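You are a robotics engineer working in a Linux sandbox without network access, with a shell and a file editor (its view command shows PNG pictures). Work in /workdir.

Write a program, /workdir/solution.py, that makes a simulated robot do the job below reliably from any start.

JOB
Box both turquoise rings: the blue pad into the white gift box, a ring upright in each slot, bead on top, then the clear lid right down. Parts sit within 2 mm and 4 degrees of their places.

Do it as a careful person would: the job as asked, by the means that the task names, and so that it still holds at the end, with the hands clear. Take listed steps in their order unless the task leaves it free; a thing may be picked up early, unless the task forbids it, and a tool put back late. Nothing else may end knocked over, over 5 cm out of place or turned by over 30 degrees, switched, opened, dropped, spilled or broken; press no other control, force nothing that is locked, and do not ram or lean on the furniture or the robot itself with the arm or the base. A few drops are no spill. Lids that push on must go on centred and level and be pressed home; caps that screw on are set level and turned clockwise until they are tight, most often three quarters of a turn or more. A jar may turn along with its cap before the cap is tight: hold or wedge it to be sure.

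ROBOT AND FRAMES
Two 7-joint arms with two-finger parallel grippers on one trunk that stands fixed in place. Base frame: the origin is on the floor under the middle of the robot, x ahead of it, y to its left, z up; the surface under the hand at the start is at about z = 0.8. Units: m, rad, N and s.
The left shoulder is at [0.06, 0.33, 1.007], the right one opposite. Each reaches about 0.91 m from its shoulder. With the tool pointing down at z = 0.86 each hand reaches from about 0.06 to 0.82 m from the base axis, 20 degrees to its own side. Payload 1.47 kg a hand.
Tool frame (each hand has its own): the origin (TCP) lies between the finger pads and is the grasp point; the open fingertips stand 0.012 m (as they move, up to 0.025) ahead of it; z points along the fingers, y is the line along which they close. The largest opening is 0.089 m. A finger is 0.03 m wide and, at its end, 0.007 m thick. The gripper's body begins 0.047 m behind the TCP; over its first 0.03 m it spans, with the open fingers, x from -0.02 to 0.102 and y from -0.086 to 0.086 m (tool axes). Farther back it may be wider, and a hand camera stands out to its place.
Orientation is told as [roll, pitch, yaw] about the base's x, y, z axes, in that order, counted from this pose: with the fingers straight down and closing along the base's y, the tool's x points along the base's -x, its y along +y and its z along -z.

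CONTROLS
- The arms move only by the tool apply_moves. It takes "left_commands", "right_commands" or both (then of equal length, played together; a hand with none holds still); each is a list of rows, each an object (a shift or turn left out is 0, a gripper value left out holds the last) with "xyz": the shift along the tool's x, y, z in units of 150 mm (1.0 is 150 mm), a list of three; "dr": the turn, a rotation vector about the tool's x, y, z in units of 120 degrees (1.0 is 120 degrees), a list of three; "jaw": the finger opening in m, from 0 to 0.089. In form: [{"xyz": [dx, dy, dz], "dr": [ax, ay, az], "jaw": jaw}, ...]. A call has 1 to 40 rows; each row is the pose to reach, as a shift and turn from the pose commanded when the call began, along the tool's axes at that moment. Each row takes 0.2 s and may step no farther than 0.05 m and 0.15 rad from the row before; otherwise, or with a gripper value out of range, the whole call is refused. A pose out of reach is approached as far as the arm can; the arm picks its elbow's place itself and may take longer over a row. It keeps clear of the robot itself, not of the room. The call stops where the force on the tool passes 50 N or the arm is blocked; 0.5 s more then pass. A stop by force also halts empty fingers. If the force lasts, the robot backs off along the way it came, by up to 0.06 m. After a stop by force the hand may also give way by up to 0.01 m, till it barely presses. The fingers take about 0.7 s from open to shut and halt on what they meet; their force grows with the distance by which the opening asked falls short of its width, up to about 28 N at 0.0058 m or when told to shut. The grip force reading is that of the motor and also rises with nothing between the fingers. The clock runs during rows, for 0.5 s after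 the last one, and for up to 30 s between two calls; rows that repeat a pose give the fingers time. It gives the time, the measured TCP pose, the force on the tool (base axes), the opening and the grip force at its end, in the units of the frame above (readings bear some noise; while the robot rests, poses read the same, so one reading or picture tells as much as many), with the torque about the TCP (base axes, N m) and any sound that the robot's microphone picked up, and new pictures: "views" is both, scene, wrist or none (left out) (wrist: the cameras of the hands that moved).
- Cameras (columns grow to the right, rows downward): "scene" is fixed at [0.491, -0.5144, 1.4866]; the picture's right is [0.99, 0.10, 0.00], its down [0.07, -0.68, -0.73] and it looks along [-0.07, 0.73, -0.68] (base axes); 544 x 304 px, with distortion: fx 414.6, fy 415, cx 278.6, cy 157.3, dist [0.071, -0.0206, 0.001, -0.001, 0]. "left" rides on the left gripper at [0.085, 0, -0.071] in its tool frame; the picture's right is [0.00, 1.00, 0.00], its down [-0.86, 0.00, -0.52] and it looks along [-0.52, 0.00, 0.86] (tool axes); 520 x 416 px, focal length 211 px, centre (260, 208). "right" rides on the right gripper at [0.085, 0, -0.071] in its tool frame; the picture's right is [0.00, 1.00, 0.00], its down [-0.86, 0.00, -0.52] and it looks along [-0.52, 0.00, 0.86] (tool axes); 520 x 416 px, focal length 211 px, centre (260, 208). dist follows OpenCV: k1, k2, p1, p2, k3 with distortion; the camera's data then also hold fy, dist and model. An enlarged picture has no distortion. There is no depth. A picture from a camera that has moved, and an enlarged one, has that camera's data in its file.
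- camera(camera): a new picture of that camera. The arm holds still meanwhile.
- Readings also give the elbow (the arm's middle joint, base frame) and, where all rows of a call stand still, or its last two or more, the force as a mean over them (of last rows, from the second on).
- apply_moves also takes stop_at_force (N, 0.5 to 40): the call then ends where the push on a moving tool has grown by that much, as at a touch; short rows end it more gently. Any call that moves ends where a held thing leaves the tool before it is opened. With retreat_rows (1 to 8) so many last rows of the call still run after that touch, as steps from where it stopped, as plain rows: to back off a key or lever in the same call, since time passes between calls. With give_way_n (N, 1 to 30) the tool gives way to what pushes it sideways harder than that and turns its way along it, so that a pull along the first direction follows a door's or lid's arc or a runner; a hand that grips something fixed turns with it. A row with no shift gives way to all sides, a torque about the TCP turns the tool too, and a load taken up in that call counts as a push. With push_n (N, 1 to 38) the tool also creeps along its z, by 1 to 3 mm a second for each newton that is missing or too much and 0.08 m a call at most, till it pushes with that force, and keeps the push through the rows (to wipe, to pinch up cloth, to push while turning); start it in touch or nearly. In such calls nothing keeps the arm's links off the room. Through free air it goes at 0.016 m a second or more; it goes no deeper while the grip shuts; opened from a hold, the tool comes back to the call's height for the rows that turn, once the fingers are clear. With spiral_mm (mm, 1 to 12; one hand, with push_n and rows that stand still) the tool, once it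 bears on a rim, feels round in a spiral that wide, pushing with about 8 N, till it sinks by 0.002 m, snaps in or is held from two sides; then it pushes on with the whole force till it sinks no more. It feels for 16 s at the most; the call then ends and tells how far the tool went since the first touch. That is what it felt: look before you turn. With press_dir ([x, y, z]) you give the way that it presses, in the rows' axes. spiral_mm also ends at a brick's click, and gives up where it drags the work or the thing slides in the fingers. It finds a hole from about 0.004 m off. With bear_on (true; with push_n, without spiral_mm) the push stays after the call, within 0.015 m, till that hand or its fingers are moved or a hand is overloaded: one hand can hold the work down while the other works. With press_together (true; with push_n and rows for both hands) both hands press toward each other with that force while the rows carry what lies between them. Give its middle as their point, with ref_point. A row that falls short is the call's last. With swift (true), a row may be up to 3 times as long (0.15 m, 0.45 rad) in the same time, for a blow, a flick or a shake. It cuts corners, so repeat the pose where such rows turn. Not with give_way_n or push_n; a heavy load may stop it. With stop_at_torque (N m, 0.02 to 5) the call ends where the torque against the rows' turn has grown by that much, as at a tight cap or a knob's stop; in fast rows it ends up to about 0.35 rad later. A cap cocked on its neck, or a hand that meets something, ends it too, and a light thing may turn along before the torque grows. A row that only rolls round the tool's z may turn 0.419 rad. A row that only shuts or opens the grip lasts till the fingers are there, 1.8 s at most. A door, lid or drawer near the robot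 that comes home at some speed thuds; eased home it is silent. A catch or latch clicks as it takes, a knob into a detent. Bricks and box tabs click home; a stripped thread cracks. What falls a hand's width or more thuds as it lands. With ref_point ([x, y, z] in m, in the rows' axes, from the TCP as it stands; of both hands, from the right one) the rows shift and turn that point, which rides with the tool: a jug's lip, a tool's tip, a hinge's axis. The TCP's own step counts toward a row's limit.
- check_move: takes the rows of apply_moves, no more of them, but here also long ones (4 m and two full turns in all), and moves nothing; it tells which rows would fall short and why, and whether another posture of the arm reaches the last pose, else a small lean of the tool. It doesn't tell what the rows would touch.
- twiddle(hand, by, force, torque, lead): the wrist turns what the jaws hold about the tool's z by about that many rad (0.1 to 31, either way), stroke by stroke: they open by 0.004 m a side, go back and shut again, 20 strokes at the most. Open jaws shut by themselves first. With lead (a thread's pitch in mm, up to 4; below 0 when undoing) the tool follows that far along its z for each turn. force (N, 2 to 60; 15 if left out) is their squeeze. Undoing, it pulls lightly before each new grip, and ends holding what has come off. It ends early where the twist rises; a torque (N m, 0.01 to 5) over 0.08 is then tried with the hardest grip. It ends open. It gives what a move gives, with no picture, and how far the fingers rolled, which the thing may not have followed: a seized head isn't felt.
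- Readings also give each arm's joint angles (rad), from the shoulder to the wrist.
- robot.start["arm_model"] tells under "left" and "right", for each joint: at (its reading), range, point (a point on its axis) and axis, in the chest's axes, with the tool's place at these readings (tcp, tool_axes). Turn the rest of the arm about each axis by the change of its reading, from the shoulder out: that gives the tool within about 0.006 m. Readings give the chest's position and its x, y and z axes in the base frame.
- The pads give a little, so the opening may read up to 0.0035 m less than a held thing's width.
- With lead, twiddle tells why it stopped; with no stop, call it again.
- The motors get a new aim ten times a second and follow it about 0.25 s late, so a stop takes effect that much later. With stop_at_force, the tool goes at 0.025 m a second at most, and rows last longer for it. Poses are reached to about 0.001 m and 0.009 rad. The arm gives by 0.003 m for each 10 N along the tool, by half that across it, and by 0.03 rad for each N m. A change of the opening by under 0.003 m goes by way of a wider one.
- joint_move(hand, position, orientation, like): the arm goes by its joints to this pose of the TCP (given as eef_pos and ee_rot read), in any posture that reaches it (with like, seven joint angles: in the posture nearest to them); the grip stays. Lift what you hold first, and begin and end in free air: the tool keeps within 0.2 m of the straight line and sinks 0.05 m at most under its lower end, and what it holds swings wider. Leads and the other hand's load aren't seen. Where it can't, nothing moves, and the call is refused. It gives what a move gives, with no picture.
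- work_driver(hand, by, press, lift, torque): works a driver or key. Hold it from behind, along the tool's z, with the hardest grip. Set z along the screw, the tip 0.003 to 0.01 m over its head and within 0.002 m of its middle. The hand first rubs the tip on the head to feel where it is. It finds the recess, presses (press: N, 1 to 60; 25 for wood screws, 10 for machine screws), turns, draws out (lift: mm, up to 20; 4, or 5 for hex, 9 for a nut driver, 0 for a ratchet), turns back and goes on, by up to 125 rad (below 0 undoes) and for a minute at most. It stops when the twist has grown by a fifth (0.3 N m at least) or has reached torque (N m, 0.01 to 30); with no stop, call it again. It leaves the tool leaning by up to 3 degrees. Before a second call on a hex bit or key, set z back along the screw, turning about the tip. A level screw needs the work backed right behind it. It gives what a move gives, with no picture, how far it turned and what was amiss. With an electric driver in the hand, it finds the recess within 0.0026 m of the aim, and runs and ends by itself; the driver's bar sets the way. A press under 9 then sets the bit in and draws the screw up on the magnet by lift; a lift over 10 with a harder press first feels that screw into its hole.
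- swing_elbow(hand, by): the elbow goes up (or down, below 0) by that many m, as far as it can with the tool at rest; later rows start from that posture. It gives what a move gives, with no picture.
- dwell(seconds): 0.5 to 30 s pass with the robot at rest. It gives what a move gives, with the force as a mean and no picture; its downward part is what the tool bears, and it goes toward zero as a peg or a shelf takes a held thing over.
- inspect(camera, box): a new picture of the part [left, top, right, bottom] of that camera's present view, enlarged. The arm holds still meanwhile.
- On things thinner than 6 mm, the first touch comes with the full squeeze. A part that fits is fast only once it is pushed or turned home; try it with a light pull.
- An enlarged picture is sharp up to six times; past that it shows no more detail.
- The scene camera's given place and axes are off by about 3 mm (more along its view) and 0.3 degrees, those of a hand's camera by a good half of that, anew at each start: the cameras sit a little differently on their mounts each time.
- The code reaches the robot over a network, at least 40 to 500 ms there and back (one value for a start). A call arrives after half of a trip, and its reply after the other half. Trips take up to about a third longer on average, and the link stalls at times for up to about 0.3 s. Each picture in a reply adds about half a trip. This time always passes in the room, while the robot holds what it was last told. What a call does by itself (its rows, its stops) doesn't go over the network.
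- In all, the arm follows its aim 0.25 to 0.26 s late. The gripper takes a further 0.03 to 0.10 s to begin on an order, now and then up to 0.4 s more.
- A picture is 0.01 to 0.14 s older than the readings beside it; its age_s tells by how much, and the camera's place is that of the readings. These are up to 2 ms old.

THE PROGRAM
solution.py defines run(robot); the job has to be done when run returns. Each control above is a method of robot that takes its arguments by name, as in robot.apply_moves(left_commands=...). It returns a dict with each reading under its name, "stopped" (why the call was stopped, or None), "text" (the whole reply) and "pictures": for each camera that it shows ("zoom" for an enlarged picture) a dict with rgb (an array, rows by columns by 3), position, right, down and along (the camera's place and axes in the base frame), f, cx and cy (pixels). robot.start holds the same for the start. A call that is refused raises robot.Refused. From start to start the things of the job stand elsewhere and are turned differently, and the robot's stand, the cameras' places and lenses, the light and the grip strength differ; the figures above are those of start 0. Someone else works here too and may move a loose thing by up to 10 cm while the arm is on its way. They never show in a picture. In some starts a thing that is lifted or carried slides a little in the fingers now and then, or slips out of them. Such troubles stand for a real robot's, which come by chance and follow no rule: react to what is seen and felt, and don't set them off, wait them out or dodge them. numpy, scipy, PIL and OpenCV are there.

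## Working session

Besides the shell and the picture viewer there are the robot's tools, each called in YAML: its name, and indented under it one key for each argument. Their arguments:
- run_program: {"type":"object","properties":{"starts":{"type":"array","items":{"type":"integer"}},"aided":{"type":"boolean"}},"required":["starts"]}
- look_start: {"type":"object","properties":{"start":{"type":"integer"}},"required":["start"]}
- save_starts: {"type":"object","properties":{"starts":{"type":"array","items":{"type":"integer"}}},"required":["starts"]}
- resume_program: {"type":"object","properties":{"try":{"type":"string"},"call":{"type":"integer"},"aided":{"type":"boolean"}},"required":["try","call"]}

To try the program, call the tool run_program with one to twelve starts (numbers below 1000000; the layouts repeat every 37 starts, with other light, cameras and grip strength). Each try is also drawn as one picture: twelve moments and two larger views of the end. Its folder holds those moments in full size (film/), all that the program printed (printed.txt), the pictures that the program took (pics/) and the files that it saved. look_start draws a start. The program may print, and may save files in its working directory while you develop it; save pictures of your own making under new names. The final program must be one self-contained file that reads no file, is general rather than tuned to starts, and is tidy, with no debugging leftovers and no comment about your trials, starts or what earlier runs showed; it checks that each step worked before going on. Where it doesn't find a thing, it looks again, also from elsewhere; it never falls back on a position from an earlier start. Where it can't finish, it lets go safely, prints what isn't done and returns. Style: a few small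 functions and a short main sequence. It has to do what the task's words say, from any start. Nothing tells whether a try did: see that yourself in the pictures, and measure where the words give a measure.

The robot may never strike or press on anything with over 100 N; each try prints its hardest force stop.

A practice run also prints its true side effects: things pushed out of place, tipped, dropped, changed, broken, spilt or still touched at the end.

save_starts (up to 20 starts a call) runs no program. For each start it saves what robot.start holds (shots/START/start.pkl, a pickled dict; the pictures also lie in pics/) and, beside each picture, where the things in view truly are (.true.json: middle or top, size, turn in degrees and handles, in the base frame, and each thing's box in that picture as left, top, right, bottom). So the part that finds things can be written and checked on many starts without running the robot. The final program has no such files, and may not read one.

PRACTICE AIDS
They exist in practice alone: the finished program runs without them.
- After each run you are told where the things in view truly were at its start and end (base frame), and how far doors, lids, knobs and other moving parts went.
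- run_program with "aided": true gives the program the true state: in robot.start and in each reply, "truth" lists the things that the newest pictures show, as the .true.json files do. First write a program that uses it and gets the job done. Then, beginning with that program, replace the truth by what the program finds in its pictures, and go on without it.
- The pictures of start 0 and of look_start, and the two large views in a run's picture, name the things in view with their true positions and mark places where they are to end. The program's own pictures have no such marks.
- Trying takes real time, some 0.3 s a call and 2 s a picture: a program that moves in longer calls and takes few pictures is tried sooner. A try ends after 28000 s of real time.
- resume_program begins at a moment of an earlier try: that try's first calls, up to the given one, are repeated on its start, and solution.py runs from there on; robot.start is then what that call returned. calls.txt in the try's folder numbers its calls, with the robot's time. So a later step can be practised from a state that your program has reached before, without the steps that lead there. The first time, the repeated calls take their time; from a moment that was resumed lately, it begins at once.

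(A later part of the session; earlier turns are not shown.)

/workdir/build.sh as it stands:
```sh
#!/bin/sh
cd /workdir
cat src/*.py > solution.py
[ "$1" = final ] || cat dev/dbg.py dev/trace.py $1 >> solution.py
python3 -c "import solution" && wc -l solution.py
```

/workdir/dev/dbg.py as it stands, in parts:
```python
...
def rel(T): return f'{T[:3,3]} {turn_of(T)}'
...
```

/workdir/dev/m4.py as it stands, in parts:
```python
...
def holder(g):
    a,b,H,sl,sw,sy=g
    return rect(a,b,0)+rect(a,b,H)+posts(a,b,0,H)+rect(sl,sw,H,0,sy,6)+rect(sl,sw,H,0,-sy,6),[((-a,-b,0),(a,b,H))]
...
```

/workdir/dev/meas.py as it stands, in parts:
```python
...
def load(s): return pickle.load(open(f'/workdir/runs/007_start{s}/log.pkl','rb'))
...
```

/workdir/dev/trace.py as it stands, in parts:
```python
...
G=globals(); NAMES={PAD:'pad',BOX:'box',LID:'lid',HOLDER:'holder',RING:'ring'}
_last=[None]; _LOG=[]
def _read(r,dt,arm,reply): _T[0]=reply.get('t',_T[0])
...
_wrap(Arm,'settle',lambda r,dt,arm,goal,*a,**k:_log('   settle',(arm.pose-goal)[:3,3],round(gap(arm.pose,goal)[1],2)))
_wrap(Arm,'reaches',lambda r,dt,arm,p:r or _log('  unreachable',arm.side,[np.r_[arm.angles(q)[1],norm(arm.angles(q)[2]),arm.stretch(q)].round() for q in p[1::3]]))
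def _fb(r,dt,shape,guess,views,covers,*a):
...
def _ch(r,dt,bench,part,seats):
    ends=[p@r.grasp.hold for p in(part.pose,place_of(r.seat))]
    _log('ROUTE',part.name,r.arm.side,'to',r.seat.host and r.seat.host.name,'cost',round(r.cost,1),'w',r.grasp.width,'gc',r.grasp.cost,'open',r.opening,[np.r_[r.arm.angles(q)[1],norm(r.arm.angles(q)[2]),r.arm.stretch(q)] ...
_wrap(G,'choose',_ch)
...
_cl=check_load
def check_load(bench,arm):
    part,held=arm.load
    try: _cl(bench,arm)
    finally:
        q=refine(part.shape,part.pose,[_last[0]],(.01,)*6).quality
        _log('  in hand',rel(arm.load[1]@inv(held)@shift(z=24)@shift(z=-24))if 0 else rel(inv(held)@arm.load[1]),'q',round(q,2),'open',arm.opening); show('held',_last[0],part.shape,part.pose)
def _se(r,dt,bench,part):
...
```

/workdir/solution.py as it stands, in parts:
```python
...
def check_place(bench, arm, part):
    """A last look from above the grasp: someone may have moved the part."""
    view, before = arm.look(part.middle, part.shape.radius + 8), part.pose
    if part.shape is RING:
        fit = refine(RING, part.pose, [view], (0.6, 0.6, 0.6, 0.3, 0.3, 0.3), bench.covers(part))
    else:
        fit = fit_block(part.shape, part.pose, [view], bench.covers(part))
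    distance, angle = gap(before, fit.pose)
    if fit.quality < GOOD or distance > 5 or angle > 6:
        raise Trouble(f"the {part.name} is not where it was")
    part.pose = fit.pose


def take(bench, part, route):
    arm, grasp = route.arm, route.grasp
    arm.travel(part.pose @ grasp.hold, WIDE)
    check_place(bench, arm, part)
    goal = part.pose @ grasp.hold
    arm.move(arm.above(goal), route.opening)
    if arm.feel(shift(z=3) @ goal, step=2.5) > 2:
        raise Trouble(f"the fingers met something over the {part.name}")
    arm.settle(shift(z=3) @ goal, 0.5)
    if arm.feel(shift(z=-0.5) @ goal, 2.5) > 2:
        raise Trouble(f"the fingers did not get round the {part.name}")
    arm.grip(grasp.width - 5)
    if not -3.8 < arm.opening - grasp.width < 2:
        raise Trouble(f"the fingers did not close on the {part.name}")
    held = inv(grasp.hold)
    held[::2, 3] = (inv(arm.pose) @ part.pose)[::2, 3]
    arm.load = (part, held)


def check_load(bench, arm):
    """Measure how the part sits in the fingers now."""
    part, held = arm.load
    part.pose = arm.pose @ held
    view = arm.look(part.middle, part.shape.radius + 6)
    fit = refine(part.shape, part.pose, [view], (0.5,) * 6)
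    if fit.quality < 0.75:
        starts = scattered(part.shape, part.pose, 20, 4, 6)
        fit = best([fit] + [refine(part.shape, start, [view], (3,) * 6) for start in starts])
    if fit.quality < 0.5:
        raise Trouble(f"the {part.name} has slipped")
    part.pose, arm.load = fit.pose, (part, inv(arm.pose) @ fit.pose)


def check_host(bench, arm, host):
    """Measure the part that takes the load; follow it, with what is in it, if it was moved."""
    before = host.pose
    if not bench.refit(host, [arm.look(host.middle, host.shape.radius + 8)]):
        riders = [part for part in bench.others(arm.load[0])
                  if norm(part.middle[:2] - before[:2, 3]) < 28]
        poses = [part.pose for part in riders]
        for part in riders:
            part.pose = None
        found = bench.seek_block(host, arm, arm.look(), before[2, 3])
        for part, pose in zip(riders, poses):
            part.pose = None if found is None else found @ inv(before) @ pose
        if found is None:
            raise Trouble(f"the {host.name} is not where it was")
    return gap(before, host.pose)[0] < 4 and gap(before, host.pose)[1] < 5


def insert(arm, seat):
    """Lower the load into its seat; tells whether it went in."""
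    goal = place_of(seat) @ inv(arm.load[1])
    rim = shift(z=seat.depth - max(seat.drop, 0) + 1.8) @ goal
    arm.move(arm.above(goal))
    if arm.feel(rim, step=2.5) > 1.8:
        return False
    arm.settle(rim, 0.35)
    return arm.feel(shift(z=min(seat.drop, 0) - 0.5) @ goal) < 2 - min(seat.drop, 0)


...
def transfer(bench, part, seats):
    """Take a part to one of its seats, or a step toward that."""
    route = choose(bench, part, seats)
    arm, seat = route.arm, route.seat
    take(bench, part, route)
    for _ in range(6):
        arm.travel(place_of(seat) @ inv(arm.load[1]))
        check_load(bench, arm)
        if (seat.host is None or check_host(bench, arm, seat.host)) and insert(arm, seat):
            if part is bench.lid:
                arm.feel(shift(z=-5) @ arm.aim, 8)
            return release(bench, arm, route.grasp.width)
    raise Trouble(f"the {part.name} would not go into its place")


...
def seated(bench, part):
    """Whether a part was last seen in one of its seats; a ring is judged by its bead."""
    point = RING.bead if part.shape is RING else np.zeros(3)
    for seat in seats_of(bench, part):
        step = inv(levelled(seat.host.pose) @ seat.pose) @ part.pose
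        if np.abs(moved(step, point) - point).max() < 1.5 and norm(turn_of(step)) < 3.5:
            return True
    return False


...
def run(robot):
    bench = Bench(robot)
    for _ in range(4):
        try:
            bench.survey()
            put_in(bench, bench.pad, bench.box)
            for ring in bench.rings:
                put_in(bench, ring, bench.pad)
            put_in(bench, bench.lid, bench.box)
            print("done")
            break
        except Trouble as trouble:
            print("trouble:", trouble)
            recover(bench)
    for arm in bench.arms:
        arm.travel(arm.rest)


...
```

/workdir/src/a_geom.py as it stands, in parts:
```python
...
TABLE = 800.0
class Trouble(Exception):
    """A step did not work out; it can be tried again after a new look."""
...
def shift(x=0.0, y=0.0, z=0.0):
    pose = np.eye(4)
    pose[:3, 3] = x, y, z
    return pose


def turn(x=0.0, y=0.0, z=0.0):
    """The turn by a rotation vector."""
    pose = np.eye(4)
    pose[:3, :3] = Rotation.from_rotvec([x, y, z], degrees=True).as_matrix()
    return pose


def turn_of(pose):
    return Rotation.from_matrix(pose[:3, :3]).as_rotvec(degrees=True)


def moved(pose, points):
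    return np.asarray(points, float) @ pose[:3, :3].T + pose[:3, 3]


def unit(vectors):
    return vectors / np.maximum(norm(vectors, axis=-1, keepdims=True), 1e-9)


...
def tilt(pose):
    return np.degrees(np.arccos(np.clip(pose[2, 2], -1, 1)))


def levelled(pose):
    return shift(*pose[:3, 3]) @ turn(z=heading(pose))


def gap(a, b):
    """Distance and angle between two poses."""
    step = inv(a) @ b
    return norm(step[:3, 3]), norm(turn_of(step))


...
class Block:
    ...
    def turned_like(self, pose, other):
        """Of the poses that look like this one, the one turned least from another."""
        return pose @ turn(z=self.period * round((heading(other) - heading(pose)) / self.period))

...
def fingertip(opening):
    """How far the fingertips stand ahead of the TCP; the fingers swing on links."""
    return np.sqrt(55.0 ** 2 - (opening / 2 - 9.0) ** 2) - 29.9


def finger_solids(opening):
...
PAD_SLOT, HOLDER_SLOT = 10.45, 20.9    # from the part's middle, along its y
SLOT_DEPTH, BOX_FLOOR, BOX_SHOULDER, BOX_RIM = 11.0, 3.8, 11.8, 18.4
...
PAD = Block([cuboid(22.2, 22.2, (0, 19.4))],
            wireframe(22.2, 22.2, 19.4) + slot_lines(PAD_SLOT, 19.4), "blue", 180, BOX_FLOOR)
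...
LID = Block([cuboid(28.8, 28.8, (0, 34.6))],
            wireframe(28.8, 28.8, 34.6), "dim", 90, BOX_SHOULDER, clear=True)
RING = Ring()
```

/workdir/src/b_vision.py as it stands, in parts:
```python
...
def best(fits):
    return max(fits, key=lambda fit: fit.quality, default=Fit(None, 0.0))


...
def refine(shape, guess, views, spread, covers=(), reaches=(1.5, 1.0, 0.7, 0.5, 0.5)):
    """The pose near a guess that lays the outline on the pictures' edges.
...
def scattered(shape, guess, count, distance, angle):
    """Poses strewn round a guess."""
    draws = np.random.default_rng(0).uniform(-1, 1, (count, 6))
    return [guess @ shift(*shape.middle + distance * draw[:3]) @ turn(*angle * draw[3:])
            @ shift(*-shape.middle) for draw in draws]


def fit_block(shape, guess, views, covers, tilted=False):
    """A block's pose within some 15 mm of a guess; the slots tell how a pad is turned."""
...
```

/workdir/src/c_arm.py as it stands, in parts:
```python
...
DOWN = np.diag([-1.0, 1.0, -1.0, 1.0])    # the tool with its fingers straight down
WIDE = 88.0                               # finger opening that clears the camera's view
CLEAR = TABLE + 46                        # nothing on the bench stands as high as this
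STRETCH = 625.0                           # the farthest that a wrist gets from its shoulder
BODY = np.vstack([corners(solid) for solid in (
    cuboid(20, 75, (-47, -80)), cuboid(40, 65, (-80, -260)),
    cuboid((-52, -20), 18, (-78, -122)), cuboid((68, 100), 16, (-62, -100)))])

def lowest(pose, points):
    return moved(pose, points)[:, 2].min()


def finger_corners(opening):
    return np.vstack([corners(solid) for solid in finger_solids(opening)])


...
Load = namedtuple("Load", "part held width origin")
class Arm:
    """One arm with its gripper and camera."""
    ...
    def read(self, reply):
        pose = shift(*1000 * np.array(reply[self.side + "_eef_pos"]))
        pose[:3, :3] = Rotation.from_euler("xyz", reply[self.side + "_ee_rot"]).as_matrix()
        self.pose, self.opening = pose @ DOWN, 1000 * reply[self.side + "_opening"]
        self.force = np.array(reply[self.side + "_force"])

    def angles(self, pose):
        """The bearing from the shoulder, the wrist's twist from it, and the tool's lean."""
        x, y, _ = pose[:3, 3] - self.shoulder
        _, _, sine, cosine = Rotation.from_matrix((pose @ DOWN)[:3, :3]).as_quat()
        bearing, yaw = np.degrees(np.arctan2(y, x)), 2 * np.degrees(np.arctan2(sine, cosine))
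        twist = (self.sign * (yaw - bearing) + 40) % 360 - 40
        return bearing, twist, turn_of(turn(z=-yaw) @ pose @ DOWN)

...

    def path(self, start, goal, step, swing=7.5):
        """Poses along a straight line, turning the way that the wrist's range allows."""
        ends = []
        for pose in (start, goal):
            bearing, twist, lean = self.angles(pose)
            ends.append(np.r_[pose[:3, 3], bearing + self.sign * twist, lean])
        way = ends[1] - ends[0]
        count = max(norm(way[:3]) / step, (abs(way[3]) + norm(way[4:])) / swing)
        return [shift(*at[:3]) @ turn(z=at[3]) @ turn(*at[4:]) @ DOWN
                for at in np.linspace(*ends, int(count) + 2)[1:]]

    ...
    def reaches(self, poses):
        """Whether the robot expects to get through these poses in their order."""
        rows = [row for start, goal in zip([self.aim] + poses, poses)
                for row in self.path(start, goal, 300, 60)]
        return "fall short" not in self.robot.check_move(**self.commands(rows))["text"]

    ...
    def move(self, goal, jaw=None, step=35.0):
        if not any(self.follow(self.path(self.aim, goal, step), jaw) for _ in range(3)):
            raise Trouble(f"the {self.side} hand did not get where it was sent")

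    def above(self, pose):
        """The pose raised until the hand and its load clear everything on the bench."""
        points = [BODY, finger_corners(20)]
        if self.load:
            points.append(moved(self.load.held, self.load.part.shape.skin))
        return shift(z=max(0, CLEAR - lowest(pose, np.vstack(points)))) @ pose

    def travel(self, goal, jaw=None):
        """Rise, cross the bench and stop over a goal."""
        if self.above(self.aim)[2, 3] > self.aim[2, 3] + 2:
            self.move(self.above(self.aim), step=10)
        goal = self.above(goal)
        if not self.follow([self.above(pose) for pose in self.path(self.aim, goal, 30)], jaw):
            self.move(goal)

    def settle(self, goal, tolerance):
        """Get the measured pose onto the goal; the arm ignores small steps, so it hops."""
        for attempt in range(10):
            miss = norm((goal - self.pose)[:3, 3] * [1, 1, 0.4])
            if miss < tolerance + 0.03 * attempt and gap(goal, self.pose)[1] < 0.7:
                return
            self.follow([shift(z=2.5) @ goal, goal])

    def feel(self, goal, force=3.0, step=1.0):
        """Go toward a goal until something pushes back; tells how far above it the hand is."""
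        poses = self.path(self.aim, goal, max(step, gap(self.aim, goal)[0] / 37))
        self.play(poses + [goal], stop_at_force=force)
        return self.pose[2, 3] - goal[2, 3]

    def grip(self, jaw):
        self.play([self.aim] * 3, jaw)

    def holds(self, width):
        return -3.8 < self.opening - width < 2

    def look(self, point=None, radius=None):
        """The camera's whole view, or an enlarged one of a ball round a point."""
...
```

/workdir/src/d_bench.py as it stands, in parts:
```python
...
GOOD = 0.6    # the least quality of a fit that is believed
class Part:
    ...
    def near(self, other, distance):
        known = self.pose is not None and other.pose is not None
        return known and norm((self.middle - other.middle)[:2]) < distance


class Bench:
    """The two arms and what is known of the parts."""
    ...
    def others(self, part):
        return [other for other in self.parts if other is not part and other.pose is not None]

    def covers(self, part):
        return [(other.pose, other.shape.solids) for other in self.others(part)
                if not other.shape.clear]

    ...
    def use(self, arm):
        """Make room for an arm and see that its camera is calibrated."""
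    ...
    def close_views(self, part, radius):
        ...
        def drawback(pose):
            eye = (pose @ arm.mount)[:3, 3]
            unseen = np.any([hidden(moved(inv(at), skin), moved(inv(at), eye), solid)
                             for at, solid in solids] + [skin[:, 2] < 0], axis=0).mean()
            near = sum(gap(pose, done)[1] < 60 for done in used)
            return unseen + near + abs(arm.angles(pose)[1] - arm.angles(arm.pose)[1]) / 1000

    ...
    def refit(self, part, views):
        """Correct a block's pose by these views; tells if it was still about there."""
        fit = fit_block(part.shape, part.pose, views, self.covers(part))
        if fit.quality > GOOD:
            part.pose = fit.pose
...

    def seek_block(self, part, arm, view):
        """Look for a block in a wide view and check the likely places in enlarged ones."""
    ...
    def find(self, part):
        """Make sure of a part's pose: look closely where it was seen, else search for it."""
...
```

```bash
cd /workdir && python3 - <<'E'
def sub(f,a,b):
    s=open(f).read(); assert s.count(a)==1,(f,a,s.count(a)); open(f,'w').write(s.replace(a,b))
C='src/c_arm.py'
s=open(C).read()
i,j=s.index('    def angles'),s.index('    def path')
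s=s[:i]+'''    def bearing(self, place):
        return np.degrees(np.arctan2(*(place - self.shoulder).T[1::-1]))

    def twist(self, pose):
        """How far the wrist is turned from the arm's direction, in a pose or a stack of them."""
        yaw = np.arctan2(-pose[..., 1, 0] - pose[..., 0, 1], pose[..., 1, 1] - pose[..., 0, 0])
        return (self.sign * (np.degrees(yaw) - self.bearing(pose[..., :3, 3])) + 40) % 360 - 40

    def stretch(self, pose):
        """The distance from the shoulder to the wrist, in a pose or a stack of them."""
        axis = pose[..., :3, 2]
        flange = pose[..., :3, 3] - 247 * axis - self.shoulder
        across = flange - (flange * axis).sum(-1, keepdims=True) * axis
        return norm(flange - 76 * unit(across), axis=-1)

    def facing(self, place, twist):
        """A pose at a place with this twist, leaning outward as far as the reach demands."""
        ahead = shift(*place) @ turn(z=self.bearing(np.array(place)))
        poses = [ahead @ turn(y=-lean) @ turn(z=self.sign * twist) @ DOWN for lean in range(0, 36, 5)]
        return next((pose for pose in poses if self.stretch(pose) < STRETCH - 10), poses[-1])

'''+s[j:]
open(C,'w').write(s)
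sub(C,'''            bearing, twist, lean = self.angles(pose)
            ends.append(np.r_[pose[:3, 3], bearing + self.sign * twist, lean])
''','''            yaw = self.bearing(pose[:3, 3]) + self.sign * self.twist(pose)
            ends.append(np.r_[pose[:3, 3], yaw, turn_of(turn(z=-yaw) @ pose @ DOWN)])
''')
sub(C,'''def lowest(pose, points):
    return moved(pose, points)[:, 2].min()
''','''def lowest(pose, points):
    """The height of the lowest of these points, in a pose or a stack of them."""
    return (pose[..., 2, :3] @ points.T).min(-1) + pose[..., 2, 3]
''')
sub('src/d_bench.py','abs(arm.angles(pose)[1] - arm.angles(arm.pose)[1])','abs(arm.twist(pose) - arm.twist(arm.pose))')
E
cat > src/e_plan.py <<'E'


# ---------------------------------------------------------------- grasps and routes

Grasp = namedtuple("Grasp", "hold width cost")    # hold: the tool's pose in the part's frame
Route = namedtuple("Route", "cost arm grasp opening seat")
# A place for a part, in its host's frame: the part goes in by depth and is let go at drop above.
Seat = namedtuple("Seat", "host pose depth drop cost", defaults=(0.0, 0.0, 0.0))


def grasps_at(frame, faces, width, leans, bites, cost=0.0):
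    """Grasps of a frame's origin from above; a bite is (depth, offset sideways, cost)."""
    return [Grasp(frame @ turn(z=face) @ turn(y=lean) @ DOWN
                  @ shift(x=side * aside, z=depth - fingertip(width)), width, cost + extra)
            for face, lean, (depth, aside, extra) in product(faces, leans, bites)
            for side in ((1, -1) if aside else (0,))]


def clearance(tool, opening, points):
    """The distance from the fingers to the nearest of these points; below 0 inside."""
    local = moved(inv(tool), points[norm(points - tool[:3, 3], axis=1) < 85])
    return min(np.maximum(low - local, local - high).max(1).min(initial=20)
               for low, high in finger_solids(opening))


def ring_grasps():
    """The bead by its sides, or by its ends where the band stays free; else the whole ring."""
    bead, line = shift(*RING.bead), RING.band(60)[0] * 1.06
    sides = grasps_at(bead, (0, 180), 11, range(-50, 51, 5), [(5, 0, 0), (5, 9, 3)])
    ends = grasps_at(bead, (90, 270), 15, range(-110, 111, 5), [
        (4.5, 0, 0), (3.5, 0, 3), (4.5, 8, 1), (4, 11, 3), (3.4, 12, 5), (3, 12.5, 9)], 12)
    band = np.vstack([line + [0, y, 0] for y in (-1.5, 1.5)])
    grasps = sides + [grasp for grasp in ends if clearance(grasp.hold, 15.4, band) > 0]
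    bites = [(5, 0, 0), (3, 0, 2), (3, 10, 4)]
    grasps += grasps_at(np.eye(4), (90, 270), 19.6, range(79, 282, 10), bites, 12)
    for slant in (81, -81):
        grasps += grasps_at(shift(z=2.8) @ turn(x=slant), (0, 180), 25.5, [0], [(3.4, 0, 0), (3.4, 10, 2)], 20)
    return grasps


SQUARE = (0, 90, 180, 270)
GRASPS = {
    PAD: grasps_at(shift(z=PAD.height), SQUARE, 45, range(-24, 25, 4), [(8, 0, 0), (5.5, 0, 4)]),
    LID: grasps_at(shift(z=LID.height), SQUARE, 58, range(-24, 25, 4), [(15, 0, 0), (8, 0, 4)]),
    RING: ring_grasps(),
}


def strain(arm, pose, shape):
    """How awkward each grasp of a part in this pose is for an arm; endless where out of range."""
    tools = pose @ np.array([grasp.hold for grasp in GRASPS[shape]])
    twist, lean = arm.twist(tools), np.degrees(np.arccos(np.clip(-tools[:, 2, 2], -1, 1)))
    stretch = np.maximum(arm.stretch(tools), arm.stretch(shift(z=45) @ tools))
    cost = 0.2 * lean + 0.3 * np.maximum(0, stretch - STRETCH + 30) + 0.015 * abs(twist - 100)
    fine = (stretch < STRETCH) & (5 < twist) & (twist < 290) & (lowest(tools, BODY) > CLEAR - 8)
    return np.where(fine, cost, np.inf)


def room(tool, width, points, spares):
    """The cost of the tightness round a grasp, and the finger opening that suits it."""
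    if lowest(tool, finger_corners(width)) < TABLE + 0.1:
        return np.inf, None
    options = [(3 * max(0, 3 - free) + 2 * max(0, 8 - spare), width + spare) for spare in spares
               for free in [clearance(tool, width + spare, points)] if free > 0.8 - 2 * (spare < 4)]
    return min(options, default=(np.inf, None))


def obstacles(bench, part):
    return np.vstack([moved(other.pose, other.shape.skin) for other in bench.others(part)])


def place_of(seat):
    """Where a part is let go, in the base frame."""
    return shift(z=seat.drop) @ (levelled(seat.host.pose) if seat.host else np.eye(4)) @ seat.pose


def routes(bench, part, seats):
    """The ways to take a part to one of these seats, cheapest first."""
    points, found = obstacles(bench, part), []
    for arm, seat in product(bench.arms, seats):
        place = place_of(seat)
        costs = seat.cost + strain(arm, part.pose, part.shape) + strain(arm, place, part.shape)
        for cost, grasp in zip(costs, GRASPS[part.shape]):
            if cost < np.inf:
                tight, opening = room(part.pose @ grasp.hold, grasp.width, points, (12, 8, 5))
                if opening:
                    tight += room(place @ grasp.hold, grasp.width, points, (8, 3.5))[0]
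                found.append(Route(cost + grasp.cost + tight, arm, grasp, opening, seat))
    return sorted((route for route in found if route.cost < np.inf), key=lambda route: route.cost)


def slots(bench, ring, host, offset):
    """The seats in the slots of the pad or the holder that no other ring takes."""
    other = bench.rings[ring is bench.rings[0]]
    height = host.shape.height - SLOT_DEPTH + 9.9
    seats = [Seat(host, shift(y=y, z=height) @ turn(z=yaw), SLOT_DEPTH)
             for y in (offset, -offset) for yaw in (0, 180)]
    return [seat for seat in seats
            if other.pose is None or norm(other.middle - place_of(seat)[:3, 3]) > 14]


def seats_of(bench, part):
    """The places that the job has for a part; the pad is best turned so that rings go in easily."""
    box = bench.box
    if part.shape is RING:
        return slots(bench, part, bench.pad, PAD_SLOT)
    if part is bench.lid:
        return [Seat(box, shift(z=BOX_SHOULDER) @ turn(z=yaw), BOX_RIM - BOX_SHOULDER)
                for yaw in SQUARE]
    seats, extras = [], np.array([grasp.cost for grasp in GRASPS[RING]])
    for yaw in SQUARE:
        ring = box.pose @ shift(z=22) @ turn(z=yaw)
        later = min(100, *((strain(arm, ring, RING) + extras).min() for arm in bench.arms))
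        seats.append(Seat(box, shift(z=BOX_FLOOR) @ turn(z=yaw), BOX_RIM - BOX_FLOOR, 7, 2 * later))
    return seats


def free_spots(bench, part):
    """Seats on bare table amid the parts, where both arms reach."""
    points = obstacles(bench, None)
    x, y, _ = np.median([other.middle for other in bench.others(part)], axis=0)
    spots = np.array(list(product(np.arange(-60, 91, 15) + min(x, 580), np.arange(-120, 121, 15) + y)))
    rooms = np.array([norm(points[:, :2] - spot, axis=1).min() for spot in spots])
    fares = np.minimum(rooms, part.shape.radius + 35) - 0.1 * norm(spots - (540, 0), axis=1)
    rests = [(np.eye(4), 0)]
    if part.shape is RING:    # upright, lying, or on the bead's edge, from where it lies down
        rests = [(shift(z=9.8), 0)] + [(shift(z=z) @ turn(x=side * slant), cost) for side in (1, -1)
                                       for z, slant, cost in [(3.5, 81, 10), (8.7, 105, 30)]]
    return [Seat(None, shift(*spots[fares.argmax()], TABLE) @ turn(z=yaw) @ pose, cost=cost)
            for yaw in range(0, 360, 45) for pose, cost in rests]


def choose(bench, part, seats):
    """The cheapest route that the arm can follow: to a seat, or else to a place to regrasp."""
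    stops = [free_spots(bench, part)]
    if part.shape is RING and bench.holder.pose is not None:
        stops.insert(0, [seat for seat in slots(bench, part, bench.holder, HOLDER_SLOT)
                         if norm(part.middle - place_of(seat)[:3, 3]) > 14])
    for choices in [seats] + stops:
        refused = []
        for route in routes(bench, part, choices):
            arm, ends = route.arm, [pose @ route.grasp.hold for pose in (part.pose, place_of(route.seat))]
            if any(other is arm and all(gap(a, b)[1] < 4 for a, b in zip(ends, poses))
                   for other, poses in refused):
                continue
            if bench.use(arm).reaches([shift(z=z) @ end for end in ends for z in (45, 0, 45)]):
                return route
            refused.append((arm, ends))
            if len(refused) > 20:
                break
    raise Trouble(f"no way to take hold of the {part.name}")
E
cat > src/f_steps.py <<'E'


# ---------------------------------------------------------------- taking and placing

def check_place(bench, arm, part):
    """A last look from above the grasp: someone may have moved the part."""
    view, before = arm.look(part.middle, part.shape.radius + 8), part.pose
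    if part.shape is RING:
        fit = refine(RING, part.pose, [view], (0.6, 0.6, 0.6, 0.3, 0.3, 0.3), bench.covers(part))
    else:
        fit = fit_block(part.shape, part.pose, [view], bench.covers(part))
    distance, angle = gap(before, fit.pose)
    if fit.quality < GOOD or distance > 5 or angle > 6:
        raise Trouble(f"the {part.name} is not where it was")
    part.pose = fit.pose


def take(bench, part, route):
    arm, grasp = route.arm, route.grasp
    arm.travel(part.pose @ grasp.hold, WIDE)
    check_place(bench, arm, part)
    goal, part.sure = part.pose @ grasp.hold, False
    arm.move(arm.above(goal), route.opening)
    if arm.feel(shift(z=3) @ goal, step=2.5) > 2:
        raise Trouble(f"the fingers met something over the {part.name}")
    arm.settle(shift(z=3) @ goal, 0.5)
    if arm.feel(shift(z=-0.5) @ goal, 2.5) > 2:
        raise Trouble(f"the fingers did not get round the {part.name}")
    arm.grip(grasp.width - 5)
    if not arm.holds(grasp.width):
        raise Trouble(f"the fingers did not close on the {part.name}")
    held = inv(grasp.hold)
    held[::2, 3] = (inv(arm.pose) @ part.pose)[::2, 3]
    arm.load = Load(part, held, grasp.width, part.pose)


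def check_load(arm):
    """Measure how the part sits in the fingers now."""
    part = arm.load.part
    part.pose = arm.pose @ arm.load.held
    view = arm.look(part.middle, part.shape.radius + 6)
    fit = refine(part.shape, part.pose, [view], (0.5,) * 6)
    if fit.quality < 0.75:
        starts = scattered(part.shape, part.pose, 20, 4, 6)
        fit = best([fit] + [refine(part.shape, start, [view], (3,) * 6) for start in starts])
    if fit.quality < 0.5 or not arm.holds(arm.load.width):
        raise Trouble(f"the {part.name} has slipped")
    part.pose, arm.load = fit.pose, arm.load._replace(held=inv(arm.pose) @ fit.pose)


def check_host(bench, arm, host):
    """Measure the part that takes the load; follow it, with what is in it, if it was moved."""
    before = host.pose
    if not bench.refit(host, [arm.look(host.middle, host.shape.radius + 8)]):
        riders = [(part, inv(before) @ part.pose) for part in bench.others(arm.load.part)
                  if part.near(host, 28)]
        for part, _ in riders:
            part.pose, part.sure = None, False
        found = bench.seek_block(host, arm, arm.look())
        if found is None:
            raise Trouble(f"the {host.name} is not where it was")
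        for part, offset in riders:
            part.pose = host.shape.turned_like(found, before) @ offset
    return gap(before, host.pose)[0] < 4 and gap(before, host.pose)[1] < 5


def insert(arm, seat):
    """Lower the load into its seat; tells whether it went in."""
    goal = place_of(seat) @ inv(arm.load.held)
    rim = shift(z=seat.depth - seat.drop + 1.8) @ goal
    arm.move(arm.above(goal))
    if arm.feel(rim, step=2.5) > 1.8:
        return False
    arm.settle(rim, 0.35)
    return arm.feel(shift(z=-2) @ goal) < 3.5


def release(bench, arm):
    (part, held, width, _), arm.load = arm.load, None
    part.pose = arm.pose @ held
    arm.grip(room(arm.pose, width, obstacles(bench, part), (8, 3.5))[1] or width + 3.5)
    arm.move(arm.above(arm.aim), step=6)


def transfer(bench, part, seats):
    """Take a part to one of these seats, or a step toward that."""
    route = choose(bench, part, seats)
    arm, seat = route.arm, route.seat
    take(bench, part, route)
    for _ in range(6):
        arm.travel(place_of(seat) @ inv(arm.load.held))
        check_load(arm)
        if (seat.host is None or check_host(bench, arm, seat.host)) and insert(arm, seat):
            if seat.host is bench.box and part is bench.lid:
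                arm.feel(shift(z=-5) @ arm.aim, 8)
            return release(bench, arm)
    raise Trouble(f"the {part.name} would not go into its place")


def recover(bench):
    """Put back what is still held, free the hands, and trust no pose any more."""
    for arm in bench.arms:
        if arm.load and arm.holds(arm.load.width):
            seat = Seat(None, arm.load.origin, SLOT_DEPTH)
            try:
                arm.travel(seat.pose @ inv(arm.load.held))
                insert(arm, seat)
            finally:
                release(bench, arm)
        elif arm.load:
            arm.load.part.pose, arm.load = None, None
        arm.grip(arm.opening + 4)
        arm.travel(arm.aim)
    for part in bench.parts:
        part.sure = False


# ---------------------------------------------------------------- the job

def seated(bench, part):
    """Whether a part was last seen in one of its seats; a ring is judged by its bead."""
    point = RING.bead if part.shape is RING else np.zeros(3)
    for seat in seats_of(bench, part):
        step = inv(levelled(seat.host.pose) @ seat.pose) @ part.pose
        if np.abs(moved(step, point) - point).max() < 1.5 and norm(turn_of(step)) < 3.5:
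            return True
    return False


def next_part(bench):
    """The first part that is not in its place; nothing under the lid needs another look."""
    closed = bench.lid.near(bench.box, 5)
    for part in [bench.lid] if closed else [bench.pad, *bench.rings, bench.lid]:
        bench.find(part)
        if not part.near(bench.box, 25):
            bench.find(bench.box)
        if not seated(bench, part):
            return part
    return None


def run(robot):
    bench = Bench(robot)
    for _ in range(16):
        try:
            part = next_part(bench)
            if part is None:
                print("done")
                break
            transfer(bench, part, seats_of(bench, part))
            for ring in bench.rings:
                ring.sure = ring.sure and not ring.near(part, 60)
        except Trouble as trouble:
            print("trouble:", trouble)
            recover(bench)
    for arm in bench.arms:
        arm.travel(arm.rest)
E
python3 - <<'E'
def sub(f,a,b):
    s=open(f).read(); assert s.count(a)>=1,(f,a,s.count(a)); open(f,'w').write(s.replace(a,b))
T='/workdir/dev/trace.py'
sub(T,'np.r_[arm.angles(q)[1],norm(arm.angles(q)[2]),arm.stretch(q)].round()','_ang(arm,q)')
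sub(T,'np.r_[r.arm.angles(q)[1],norm(r.arm.angles(q)[2]),r.arm.stretch(q)].round()','_ang(r.arm,q)')
sub(T,'_last=[None]','def _ang(arm,q): return "(tw%d ln%d st%d)"%(arm.twist(q),180-tilt(q),arm.stretch(q))\n_last=[None]')
sub(T,'''def check_load(bench,arm):
    part,held=arm.load
    try: _cl(bench,arm)''','''def check_load(arm):
    part,held=arm.load[:2]
    try: _cl(arm)''')
sub(T,"rel(arm.load[1]@inv(held)@shift(z=24)@shift(z=-24))if 0 else ","")
open(T,'a').write('''_run=run
def run(robot):
    import traceback
    for side in('left','right'):
        if side not in robot.start.get('pictures',{}): robot.start.setdefault('pictures',{})[side]=robot.camera(camera=side)['pictures'][side]
    try: _run(robot)
    except Exception: traceback.print_exc(file=__import__('sys').stdout)
''')
E
./build.sh; cat summ.py | head -20
```

```text
1259 solution.py
import json,pickle
for s in range(37):
    th={}
    for c in ['scene','left','right']:
        for t in json.load(open(f'shots/{s}/pics/000_{c}.true.json'))['things']:
            th.setdefault((t['name'],tuple(t['centre'])),[t,''])
            if 'box' in t: th[(t['name'],tuple(t['centre']))][1]+=c[0]
    d=pickle.load(open(f'shots/{s}/start.pkl','rb'))
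    print('==',s,d['left_eef_pos'],d['right_eef_pos'],d['chest position'],d['pictures']['scene']['position'])
    oth=[]
    for k,(t,c) in sorted(th.items()):
        if t['name'] in('gift box','slotted pad','turquoise ring','clear lid','ring holder'):
            print('   ',t['name'],t['centre'],t.get('size'),t.get('yaw'),t.get('tilt'),c)
        else: oth.append((t['name'],t['centre']))
    print('    ',oth)
```

```bash
cd /workdir && ls dev; cat > dev/t5.py <<'E'
import json,pickle,time,sys
exec(''.join(open(f'/workdir/src/{n}.py').read() for n in('a_geom','b_vision','c_arm','d_bench','e_plan','f_steps')))
np.set_printoptions(precision=1,suppress=True,linewidth=170)
Arm.reaches=lambda s,p:True
Bench.use=lambda s,a:a
class R: pass
def bench_of(s):
    r=R(); r.start=pickle.load(open(f'shots/{s}/start.pkl','rb')); b=Bench(r); th={}
    for c in ['scene','left','right']:
        for t in json.load(open(f'shots/{s}/pics/000_{c}.true.json'))['things']: th[(t['name'],tuple(t['centre']))]=t
    k=0
    for t in th.values():
        x,y,z=np.array(t['centre'])*1000
        p={'gift box':b.box,'slotted pad':b.pad,'clear lid':b.lid,'ring holder':b.holder}.get(t['name'])
        if p: p.pose=shift(x,y,800.3)@turn(z=t['yaw'])
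        elif t['name']=='turquoise ring':
            b.rings[k].pose=shift(x,y,z)@turn(z=t['yaw'])@turn(x=t.get('tilt',0))@shift(z=-3); k+=1
            if t.get('tilt',0)>70: b.rings[k-1].pose[2,3]=803.5
    return b
def sim(b):
    out=[]
    for part in [b.pad,*b.rings,b.lid]:
        for _ in range(4):
            if seated(b,part): break
            try: r=choose(b,part,seats_of(b,part))
            except Trouble as e: out.append('FAIL '+part.name); break
            e=[p@r.grasp.hold for p in(part.pose,place_of(r.seat))]
            out.append(f"{part.name[:3]}>{r.seat.host.name[:3] if r.seat.host else 'tab'}:{r.arm.side[0]}w{r.grasp.width:.0f}c{r.cost-r.seat.cost:.0f}l{180-tilt(e[0]):.0f}/{180-tilt(e[1]):.0f}")
            part.pose=shift(z=-r.seat.drop)@place_of(r.seat)
            if 100<tilt(part.pose)<110: part.pose=shift(z=-5.2)@part.pose@turn(x=-24*np.sign(part.pose[2,1]))
    return ' '.join(out)
if __name__=='__main__':
  for s in range(37):
    b=bench_of(s)
    if any(p.pose is None for p in b.parts): print(s,'missing'); continue
    t=time.time(); print(s,sim(b),f'{time.time()-t:.0f}s',flush=True)
E
python3 dev/t5.py
```

```text
base.py
dbg.py
e5.py
e6.py
e7.py
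e8.py
explore1.py
explore2.py
explore3.py
explore4.py
g1.py
m1.py
m2.py
m3.py
m4.py
m5.py
meas.py
mont.py
mounts.pkl
mounts2.pkl
off.py
t1.py
t2.py
t3.py
t4.py
t5.py
trace.py
0 pad>box:lw45c1l0/0 fir>pad:lw11c0l0/0 sec>pad:lw15c14l0/0 lid>box:rw58c4l8/8 9s
1 pad>box:lw45c1l0/0 fir>pad:lw11c2l0/0 sec>pad:lw15c13l0/0 lid>box:lw58c1l0/0 7s
2 pad>box:lw45c0l0/0 fir>pad:lw11c0l0/0 sec>pad:rw15c14l0/0 lid>box:rw58c1l0/0 15s
3 pad>box:rw45c1l0/0 fir>pad:rw11c2l0/0 sec>pad:rw15c14l0/0 lid>box:rw58c0l0/0 13s
4 pad>box:rw45c5l8/8 fir>pad:rw11c0l0/0 sec>pad:rw15c14l0/0 lid>box:rw58c1l0/0 12s
5 pad>box:lw45c4l4/4 fir>pad:lw11c3l5/5 sec>pad:rw15c24l5/25 lid>box:lw58c4l4/4 8s
6 pad>box:lw45c7l8/8 fir>pad:lw11c7l10/10 sec>pad:lw11c20l10/10 lid>box:rw58c12l24/24 3s
7 pad>box:lw45c0l0/0 fir>pad:lw11c1l0/0 sec>pad:rw15c14l0/0 lid>box:rw58c3l4/4 15s
8 pad>box:lw45c0l0/0 fir>pad:lw11c1l0/0 sec>pad:lw15c14l0/0 lid>box:rw58c9l16/16 11s
9 pad>box:rw45c3l4/4 fir>tab:rw20c15l0/0 fir>tab:rw20c15l0/0 fir>tab:rw20c15l0/0 fir>tab:rw20c15l0/0 sec>pad:rw11c1l0/0 lid>box:rw58c1l0/0 15s
10 pad>box:rw45c0l0/0 fir>pad:rw11c0l0/0 sec>pad:rw15c14l0/0 lid>box:rw58c1l0/0 7s
11 pad>box:lw45c16l16/16 fir>pad:rw11c3l5/5 sec>pad:rw15c16l5/5 lid>box:rw58c3l4/4 6s
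12 pad>box:rw45c5l8/8 fir>pad:rw11c1l0/0 sec>pad:rw15c16l5/5 lid>box:rw58c1l0/0 11s
13 pad>box:rw45c8l8/8 fir>pad:rw11c6l10/10 sec>pad:rw15c27l30/30 lid>box:rw58c7l12/12 4s
14 pad>box:rw45c2l0/0 fir>pad:rw11c2l0/0 sec>pad:rw15c16l5/5 lid>box:rw58c2l0/0 7s
15 pad>box:rw45c1l0/0 fir>pad:lw11c1l0/0 sec>pad:rw15c14l0/0 lid>box:rw58c1l0/0 14s
16 pad>box:rw45c4l4/4 fir>pad:rw11c3l5/5 sec>pad:rw11c27l20/20 lid>box:rw58c4l4/4 5s
17 pad>box:lw45c5l4/4 fir>pad:lw11c3l5/5 sec>pad:lw15c19l10/10 lid>box:rw58c8l16/16 8s
18 pad>box:lw45c11l8/8 fir>pad:lw11c8l10/10 sec>pad:lw11c23l15/15 lid>box:rw58c11l24/24 3s
19 pad>box:rw45c1l0/0 fir>pad:rw11c1l0/0 sec>pad:rw15c19l0/0 lid>box:rw58c1l0/0 6s
20 pad>box:lw45c5l4/4 fir>pad:lw11c4l5/5 sec>pad:lw15c18l0/0 lid>box:lw58c3l4/4 10s
21 pad>box:rw45c6l8/8 fir>pad:rw11c5l10/10 sec>pad:lw15c18l10/10 lid>box:lw58c5l8/8 9s
22 pad>box:lw45c3l4/4 fir>pad:lw11c3l5/5 sec>tab:lw20c17l0/0 sec>tab:lw20c15l0/0 sec>tab:lw20c15l0/0 sec>tab:lw20c15l0/0 lid>box:lw58c3l4/4 19s
23 pad>box:lw45c6l8/8 fir>pad:rw11c1l0/0 sec>pad:rw15c13l0/0 lid>box:rw58c1l0/0 12s
24 pad>box:rw45c4l4/4 fir>pad:rw11c4l5/5 sec>tab:rw20c21l0/0 sec>tab:rw15c16l1/1 sec>tab:lw15c16l1/1 sec>tab:rw20c15l0/0 lid>box:rw58c4l4/4 17s
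25 pad>box:lw45c1l0/0 fir>pad:lw11c1l0/0 sec>pad:lw15c14l0/0 lid>box:lw58c1l0/0 14s
26 pad>box:lw45c2l0/0 fir>pad:lw11c3l0/0 sec>pad:lw15c15l0/0 lid>box:rw58c7l12/12 9s
27 pad>box:rw45c8l8/8 fir>pad:rw11c6l10/10 sec>pad:lw15c22l15/15 lid>box:rw58c6l12/12 7s
28 pad>box:lw45c1l0/0 fir>pad:rw11c1l0/0 sec>pad:lw15c13l0/0 lid>box:rw58c1l0/0 16s
29 pad>box:rw45c1l0/0 fir>pad:rw11c1l0/0 sec>pad:rw15c14l0/0 lid>box:rw58c1l0/0 6s
30 pad>box:rw45c6l4/4 fir>pad:rw11c5l5/5 sec>pad:rw11c20l10/10 lid>box:rw58c5l8/8 7s
31 pad>box:rw45c13l16/16 fir>pad:rw11c12l10/10 sec>pad:rw15c20l15/15 lid>box:rw58c7l12/12 6s
32 pad>box:rw45c3l4/4 fir>pad:rw11c3l5/5 sec>pad:rw15c16l5/5 lid>box:rw58c3l4/4 9s
33 pad>box:lw45c1l0/0 fir>pad:lw11c1l0/0 sec>pad:lw15c13l0/0 lid>box:lw58c3l4/4 15s
34 pad>box:rw45c1l0/0 fir>pad:lw11c1l0/0 sec>pad:rw15c14l0/0 lid>box:rw58c1l0/0 17s
35 pad>box:rw45c1l0/0 fir>pad:rw11c1l0/0 sec>pad:rw15c19l10/10 lid>box:rw58c1l0/0 8s
36 pad>box:lw45c1l0/0 fir>pad:lw11c1l0/0 sec>pad:lw15c14l0/0 lid>box:lw58c11l24/24 9s
```

```bash
cd /workdir && cat > /tmp/t6.py <<'E'
exec(open('/workdir/dev/t5.py').read().split("if __name__")[0])
b=bench_of(9); b.pad.pose=b.box.pose@shift(z=3.8)
G=[g for g in GRASPS[RING] if g.width==15]
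lying=shift(540,0,803.5)@turn(x=81); up=place_of(slots(b,b.rings[0],b.pad,PAD_SLOT)[0]); hold=place_of(slots(b,b.rings[0],b.holder,HOLDER_SLOT)[0])
pts=obstacles(b,b.rings[0])
rows=[]
for g in G:
    t=lying@g.hold; p=up@g.hold; h=hold@g.hold
    lean=np.degrees(np.arctan2(-g.hold[1,2],-g.hold[2,2]))
    if not 20<lean<70: continue
    tip=(g.hold@shift(z=fingertip(15)))
    off=moved(inv(tip),RING.bead)
    rows.append((round(lean),round(g.hold[0,1]),off[0].round(1),off[2].round(1),'pick fing %.1f body %.0f'%(lowest(t,finger_corners(15))-800,lowest(t,BODY)-800),'| place clear %.1f body %.0f'%(clearance(p,18.5,pts),lowest(p,BODY)-800),'| holder %.1f %.0f'%(clearance(h,18.5,pts),lowest(h,BODY)-800)))
for r in sorted(rows):
    if float(r[4].split()[2])>-1.5 : print(*r)
E
python3 /tmp/t6.py
```

```text
25 -1 11.0 -4.0 pick fing -0.5 body -22 | place clear 1.2 body 84 | holder -1.7 78
25 -1 12.0 -3.4 pick fing 0.7 body -21 | place clear 1.8 body 84 | holder -1.9 79
25 -1 12.5 -3.0 pick fing 1.3 body -20 | place clear 2.2 body 84 | holder -2.2 79
25 1 -12.5 -3.0 pick fing 1.3 body 29 | place clear 2.2 body 64 | holder -2.2 58
25 1 -12.0 -3.4 pick fing 0.7 body 28 | place clear 1.8 body 64 | holder -1.9 58
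25 1 -11.0 -4.0 pick fing -0.5 body 27 | place clear 1.2 body 64 | holder -1.7 58
30 -1 11.0 -4.0 pick fing -0.5 body -11 | place clear -0.2 body 79 | holder -2.2 73
30 -1 12.0 -3.4 pick fing 0.6 body -10 | place clear 0.4 body 79 | holder -2.2 73
30 -1 12.5 -3.0 pick fing 1.3 body -10 | place clear 0.8 body 79 | holder -2.2 73
30 1 -12.5 -3.0 pick fing 1.3 body 38 | place clear 0.8 body 52 | holder -2.2 46
30 1 -12.0 -3.4 pick fing 0.6 body 37 | place clear 0.4 body 52 | holder -2.2 46
30 1 -11.0 -4.0 pick fing -0.5 body 36 | place clear -0.2 body 52 | holder -2.2 46
35 -1 11.0 -4.0 pick fing -0.5 body -1 | place clear -1.6 body 73 | holder -2.2 68
35 -1 12.0 -3.4 pick fing 0.6 body 0 | place clear -1.0 body 73 | holder -2.2 68
35 -1 12.5 -3.0 pick fing 1.3 body 1 | place clear -0.6 body 73 | holder -2.2 68
35 1 -12.5 -3.0 pick fing 1.3 body 47 | place clear -0.6 body 40 | holder -2.2 34
35 1 -12.0 -3.4 pick fing 0.6 body 46 | place clear -1.0 body 40 | holder -2.2 34
35 1 -11.0 -4.0 pick fing -0.5 body 45 | place clear -1.6 body 40 | holder -2.2 34
40 -1 11.0 -4.0 pick fing -0.5 body 10 | place clear -2.0 body 67 | holder -2.2 62
40 -1 12.0 -3.4 pick fing 0.6 body 11 | place clear -2.7 body 67 | holder -2.2 62
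40 -1 12.5 -3.0 pick fing 1.3 body 12 | place clear -2.6 body 67 | holder -2.2 62
40 1 -12.5 -3.0 pick fing 1.3 body 53 | place clear -2.6 body 27 | holder -2.2 22
40 1 -12.0 -3.4 pick fing 0.6 body 52 | place clear -2.7 body 27 | holder -2.2 22
40 1 -11.0 -4.0 pick fing -0.5 body 51 | place clear -2.0 body 27 | holder -2.2 22
45 -1 12.0 -3.4 pick fing 0.7 body 21 | place clear -2.7 body 60 | holder -2.2 55
45 -1 12.5 -3.0 pick fing 1.3 body 22 | place clear -2.7 body 60 | holder -2.2 55
45 1 -12.5 -3.0 pick fing 1.3 body 57 | place clear -2.7 body 15 | holder -2.2 10
45 1 -12.0 -3.4 pick fing 0.7 body 56 | place clear -2.7 body 15 | holder -2.2 10
50 -1 12.0 -3.4 pick fing 0.8 body 32 | place clear -2.7 body 50 | holder -2.2 45
50 -1 12.5 -3.0 pick fing 1.4 body 33 | place clear -2.7 body 50 | holder -2.2 45
50 1 -12.5 -3.0 pick fing 1.4 body 61 | place clear -2.7 body 3 | holder -2.2 -2
50 1 -12.0 -3.4 pick fing 0.8 body 60 | place clear -2.7 body 3 | holder -2.2 -2
```

```bash
cd /workdir && python3 - <<'E'
def sub(f,a,b):
    s=open(f).read(); assert s.count(a)==1,(f,a,s.count(a)); open(f,'w').write(s.replace(a,b))
P='src/e_plan.py'
sub(P,'lowest(tools, BODY) > CLEAR - 8','lowest(tools, BODY) > CLEAR - 10')
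sub(P,'''    seats = [Seat(host, shift(y=y, z=height) @ turn(z=yaw), SLOT_DEPTH)
             for y in (offset, -offset) for yaw in (0, 180)]''','''    seats = [Seat(host, shift(y=y, z=height) @ turn(z=yaw), SLOT_DEPTH, drop, 3 * drop)
             for y, yaw, drop in product((offset, -offset), (0, 180), (0, 2.5))]''')
E
cat > /tmp/t6.py <<'E'
exec(open('/workdir/dev/t5.py').read().split("if __name__")[0])
for s in (9,22,24): print(s,sim(bench_of(s)))
for s in (0,6,13,18,31):
  for yaw in (0,60,120):
    b=bench_of(s); b.rings[1].pose=shift(b.rings[1].pose[0,3],b.rings[1].pose[1,3],815.4)@turn(z=yaw)@turn(x=180); t=time.time(); print(s,'flipped',sim(b),round(time.time()-t),flush=True)
E
python3 /tmp/t6.py
```

```text
9 pad>box:rw45c3l4/4 fir>rin:rw15c56l51/30 fir>pad:rw11c1l0/0 sec>pad:rw15c14l0/0 lid>box:rw58c1l0/0
22 pad>box:lw45c3l4/4 fir>pad:lw11c3l5/5 sec>tab:lw20c17l0/0 sec>rin:lw15c55l51/30 sec>pad:lw15c17l10/10 lid>box:lw58c3l4/4
24 pad>box:rw45c4l4/4 fir>pad:rw11c4l5/5 sec>tab:rw20c21l0/0 sec>rin:rw15c58l51/30 sec>pad:rw15c17l10/10 lid>box:rw58c4l4/4
0 flipped pad>box:lw45c1l0/0 fir>pad:lw11c0l0/0 FAIL second ring lid>box:rw58c4l8/8 14
0 flipped pad>box:lw45c1l0/0 fir>pad:lw11c0l0/0 FAIL second ring lid>box:rw58c4l8/8 14
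0 flipped pad>box:lw45c1l0/0 fir>pad:lw11c0l0/0 FAIL second ring lid>box:rw58c4l8/8 14
6 flipped pad>box:lw45c7l8/8 fir>pad:lw11c7l10/10 FAIL second ring lid>box:rw58c12l24/24 4
6 flipped pad>box:lw45c7l8/8 fir>pad:lw11c7l10/10 FAIL second ring lid>box:rw58c12l24/24 4
6 flipped pad>box:lw45c7l8/8 fir>pad:lw11c7l10/10 FAIL second ring lid>box:rw58c12l24/24 3
13 flipped pad>box:rw45c8l8/8 fir>pad:rw11c6l10/10 FAIL second ring lid>box:rw58c7l12/12 7
13 flipped pad>box:rw45c8l8/8 fir>pad:rw11c6l10/10 FAIL second ring lid>box:rw58c7l12/12 7
13 flipped pad>box:rw45c8l8/8 fir>pad:rw11c6l10/10 FAIL second ring lid>box:rw58c7l12/12 7
18 flipped pad>box:lw45c11l8/8 fir>pad:lw11c8l10/10 FAIL second ring lid>box:rw58c11l24/24 4
18 flipped pad>box:lw45c11l8/8 fir>pad:lw11c8l10/10 FAIL second ring lid>box:rw58c11l24/24 4
18 flipped pad>box:lw45c11l8/8 fir>pad:lw11c8l10/10 FAIL second ring lid>box:rw58c11l24/24 4
31 flipped pad>box:rw45c13l16/16 fir>pad:rw11c12l10/10 FAIL second ring lid>box:rw58c7l12/12 9
31 flipped pad>box:rw45c13l16/16 fir>pad:rw11c12l10/10 FAIL second ring lid>box:rw58c7l12/12 9
31 flipped pad>box:rw45c13l16/16 fir>pad:rw11c12l10/10 FAIL second ring lid>box:rw58c7l12/12 9
```

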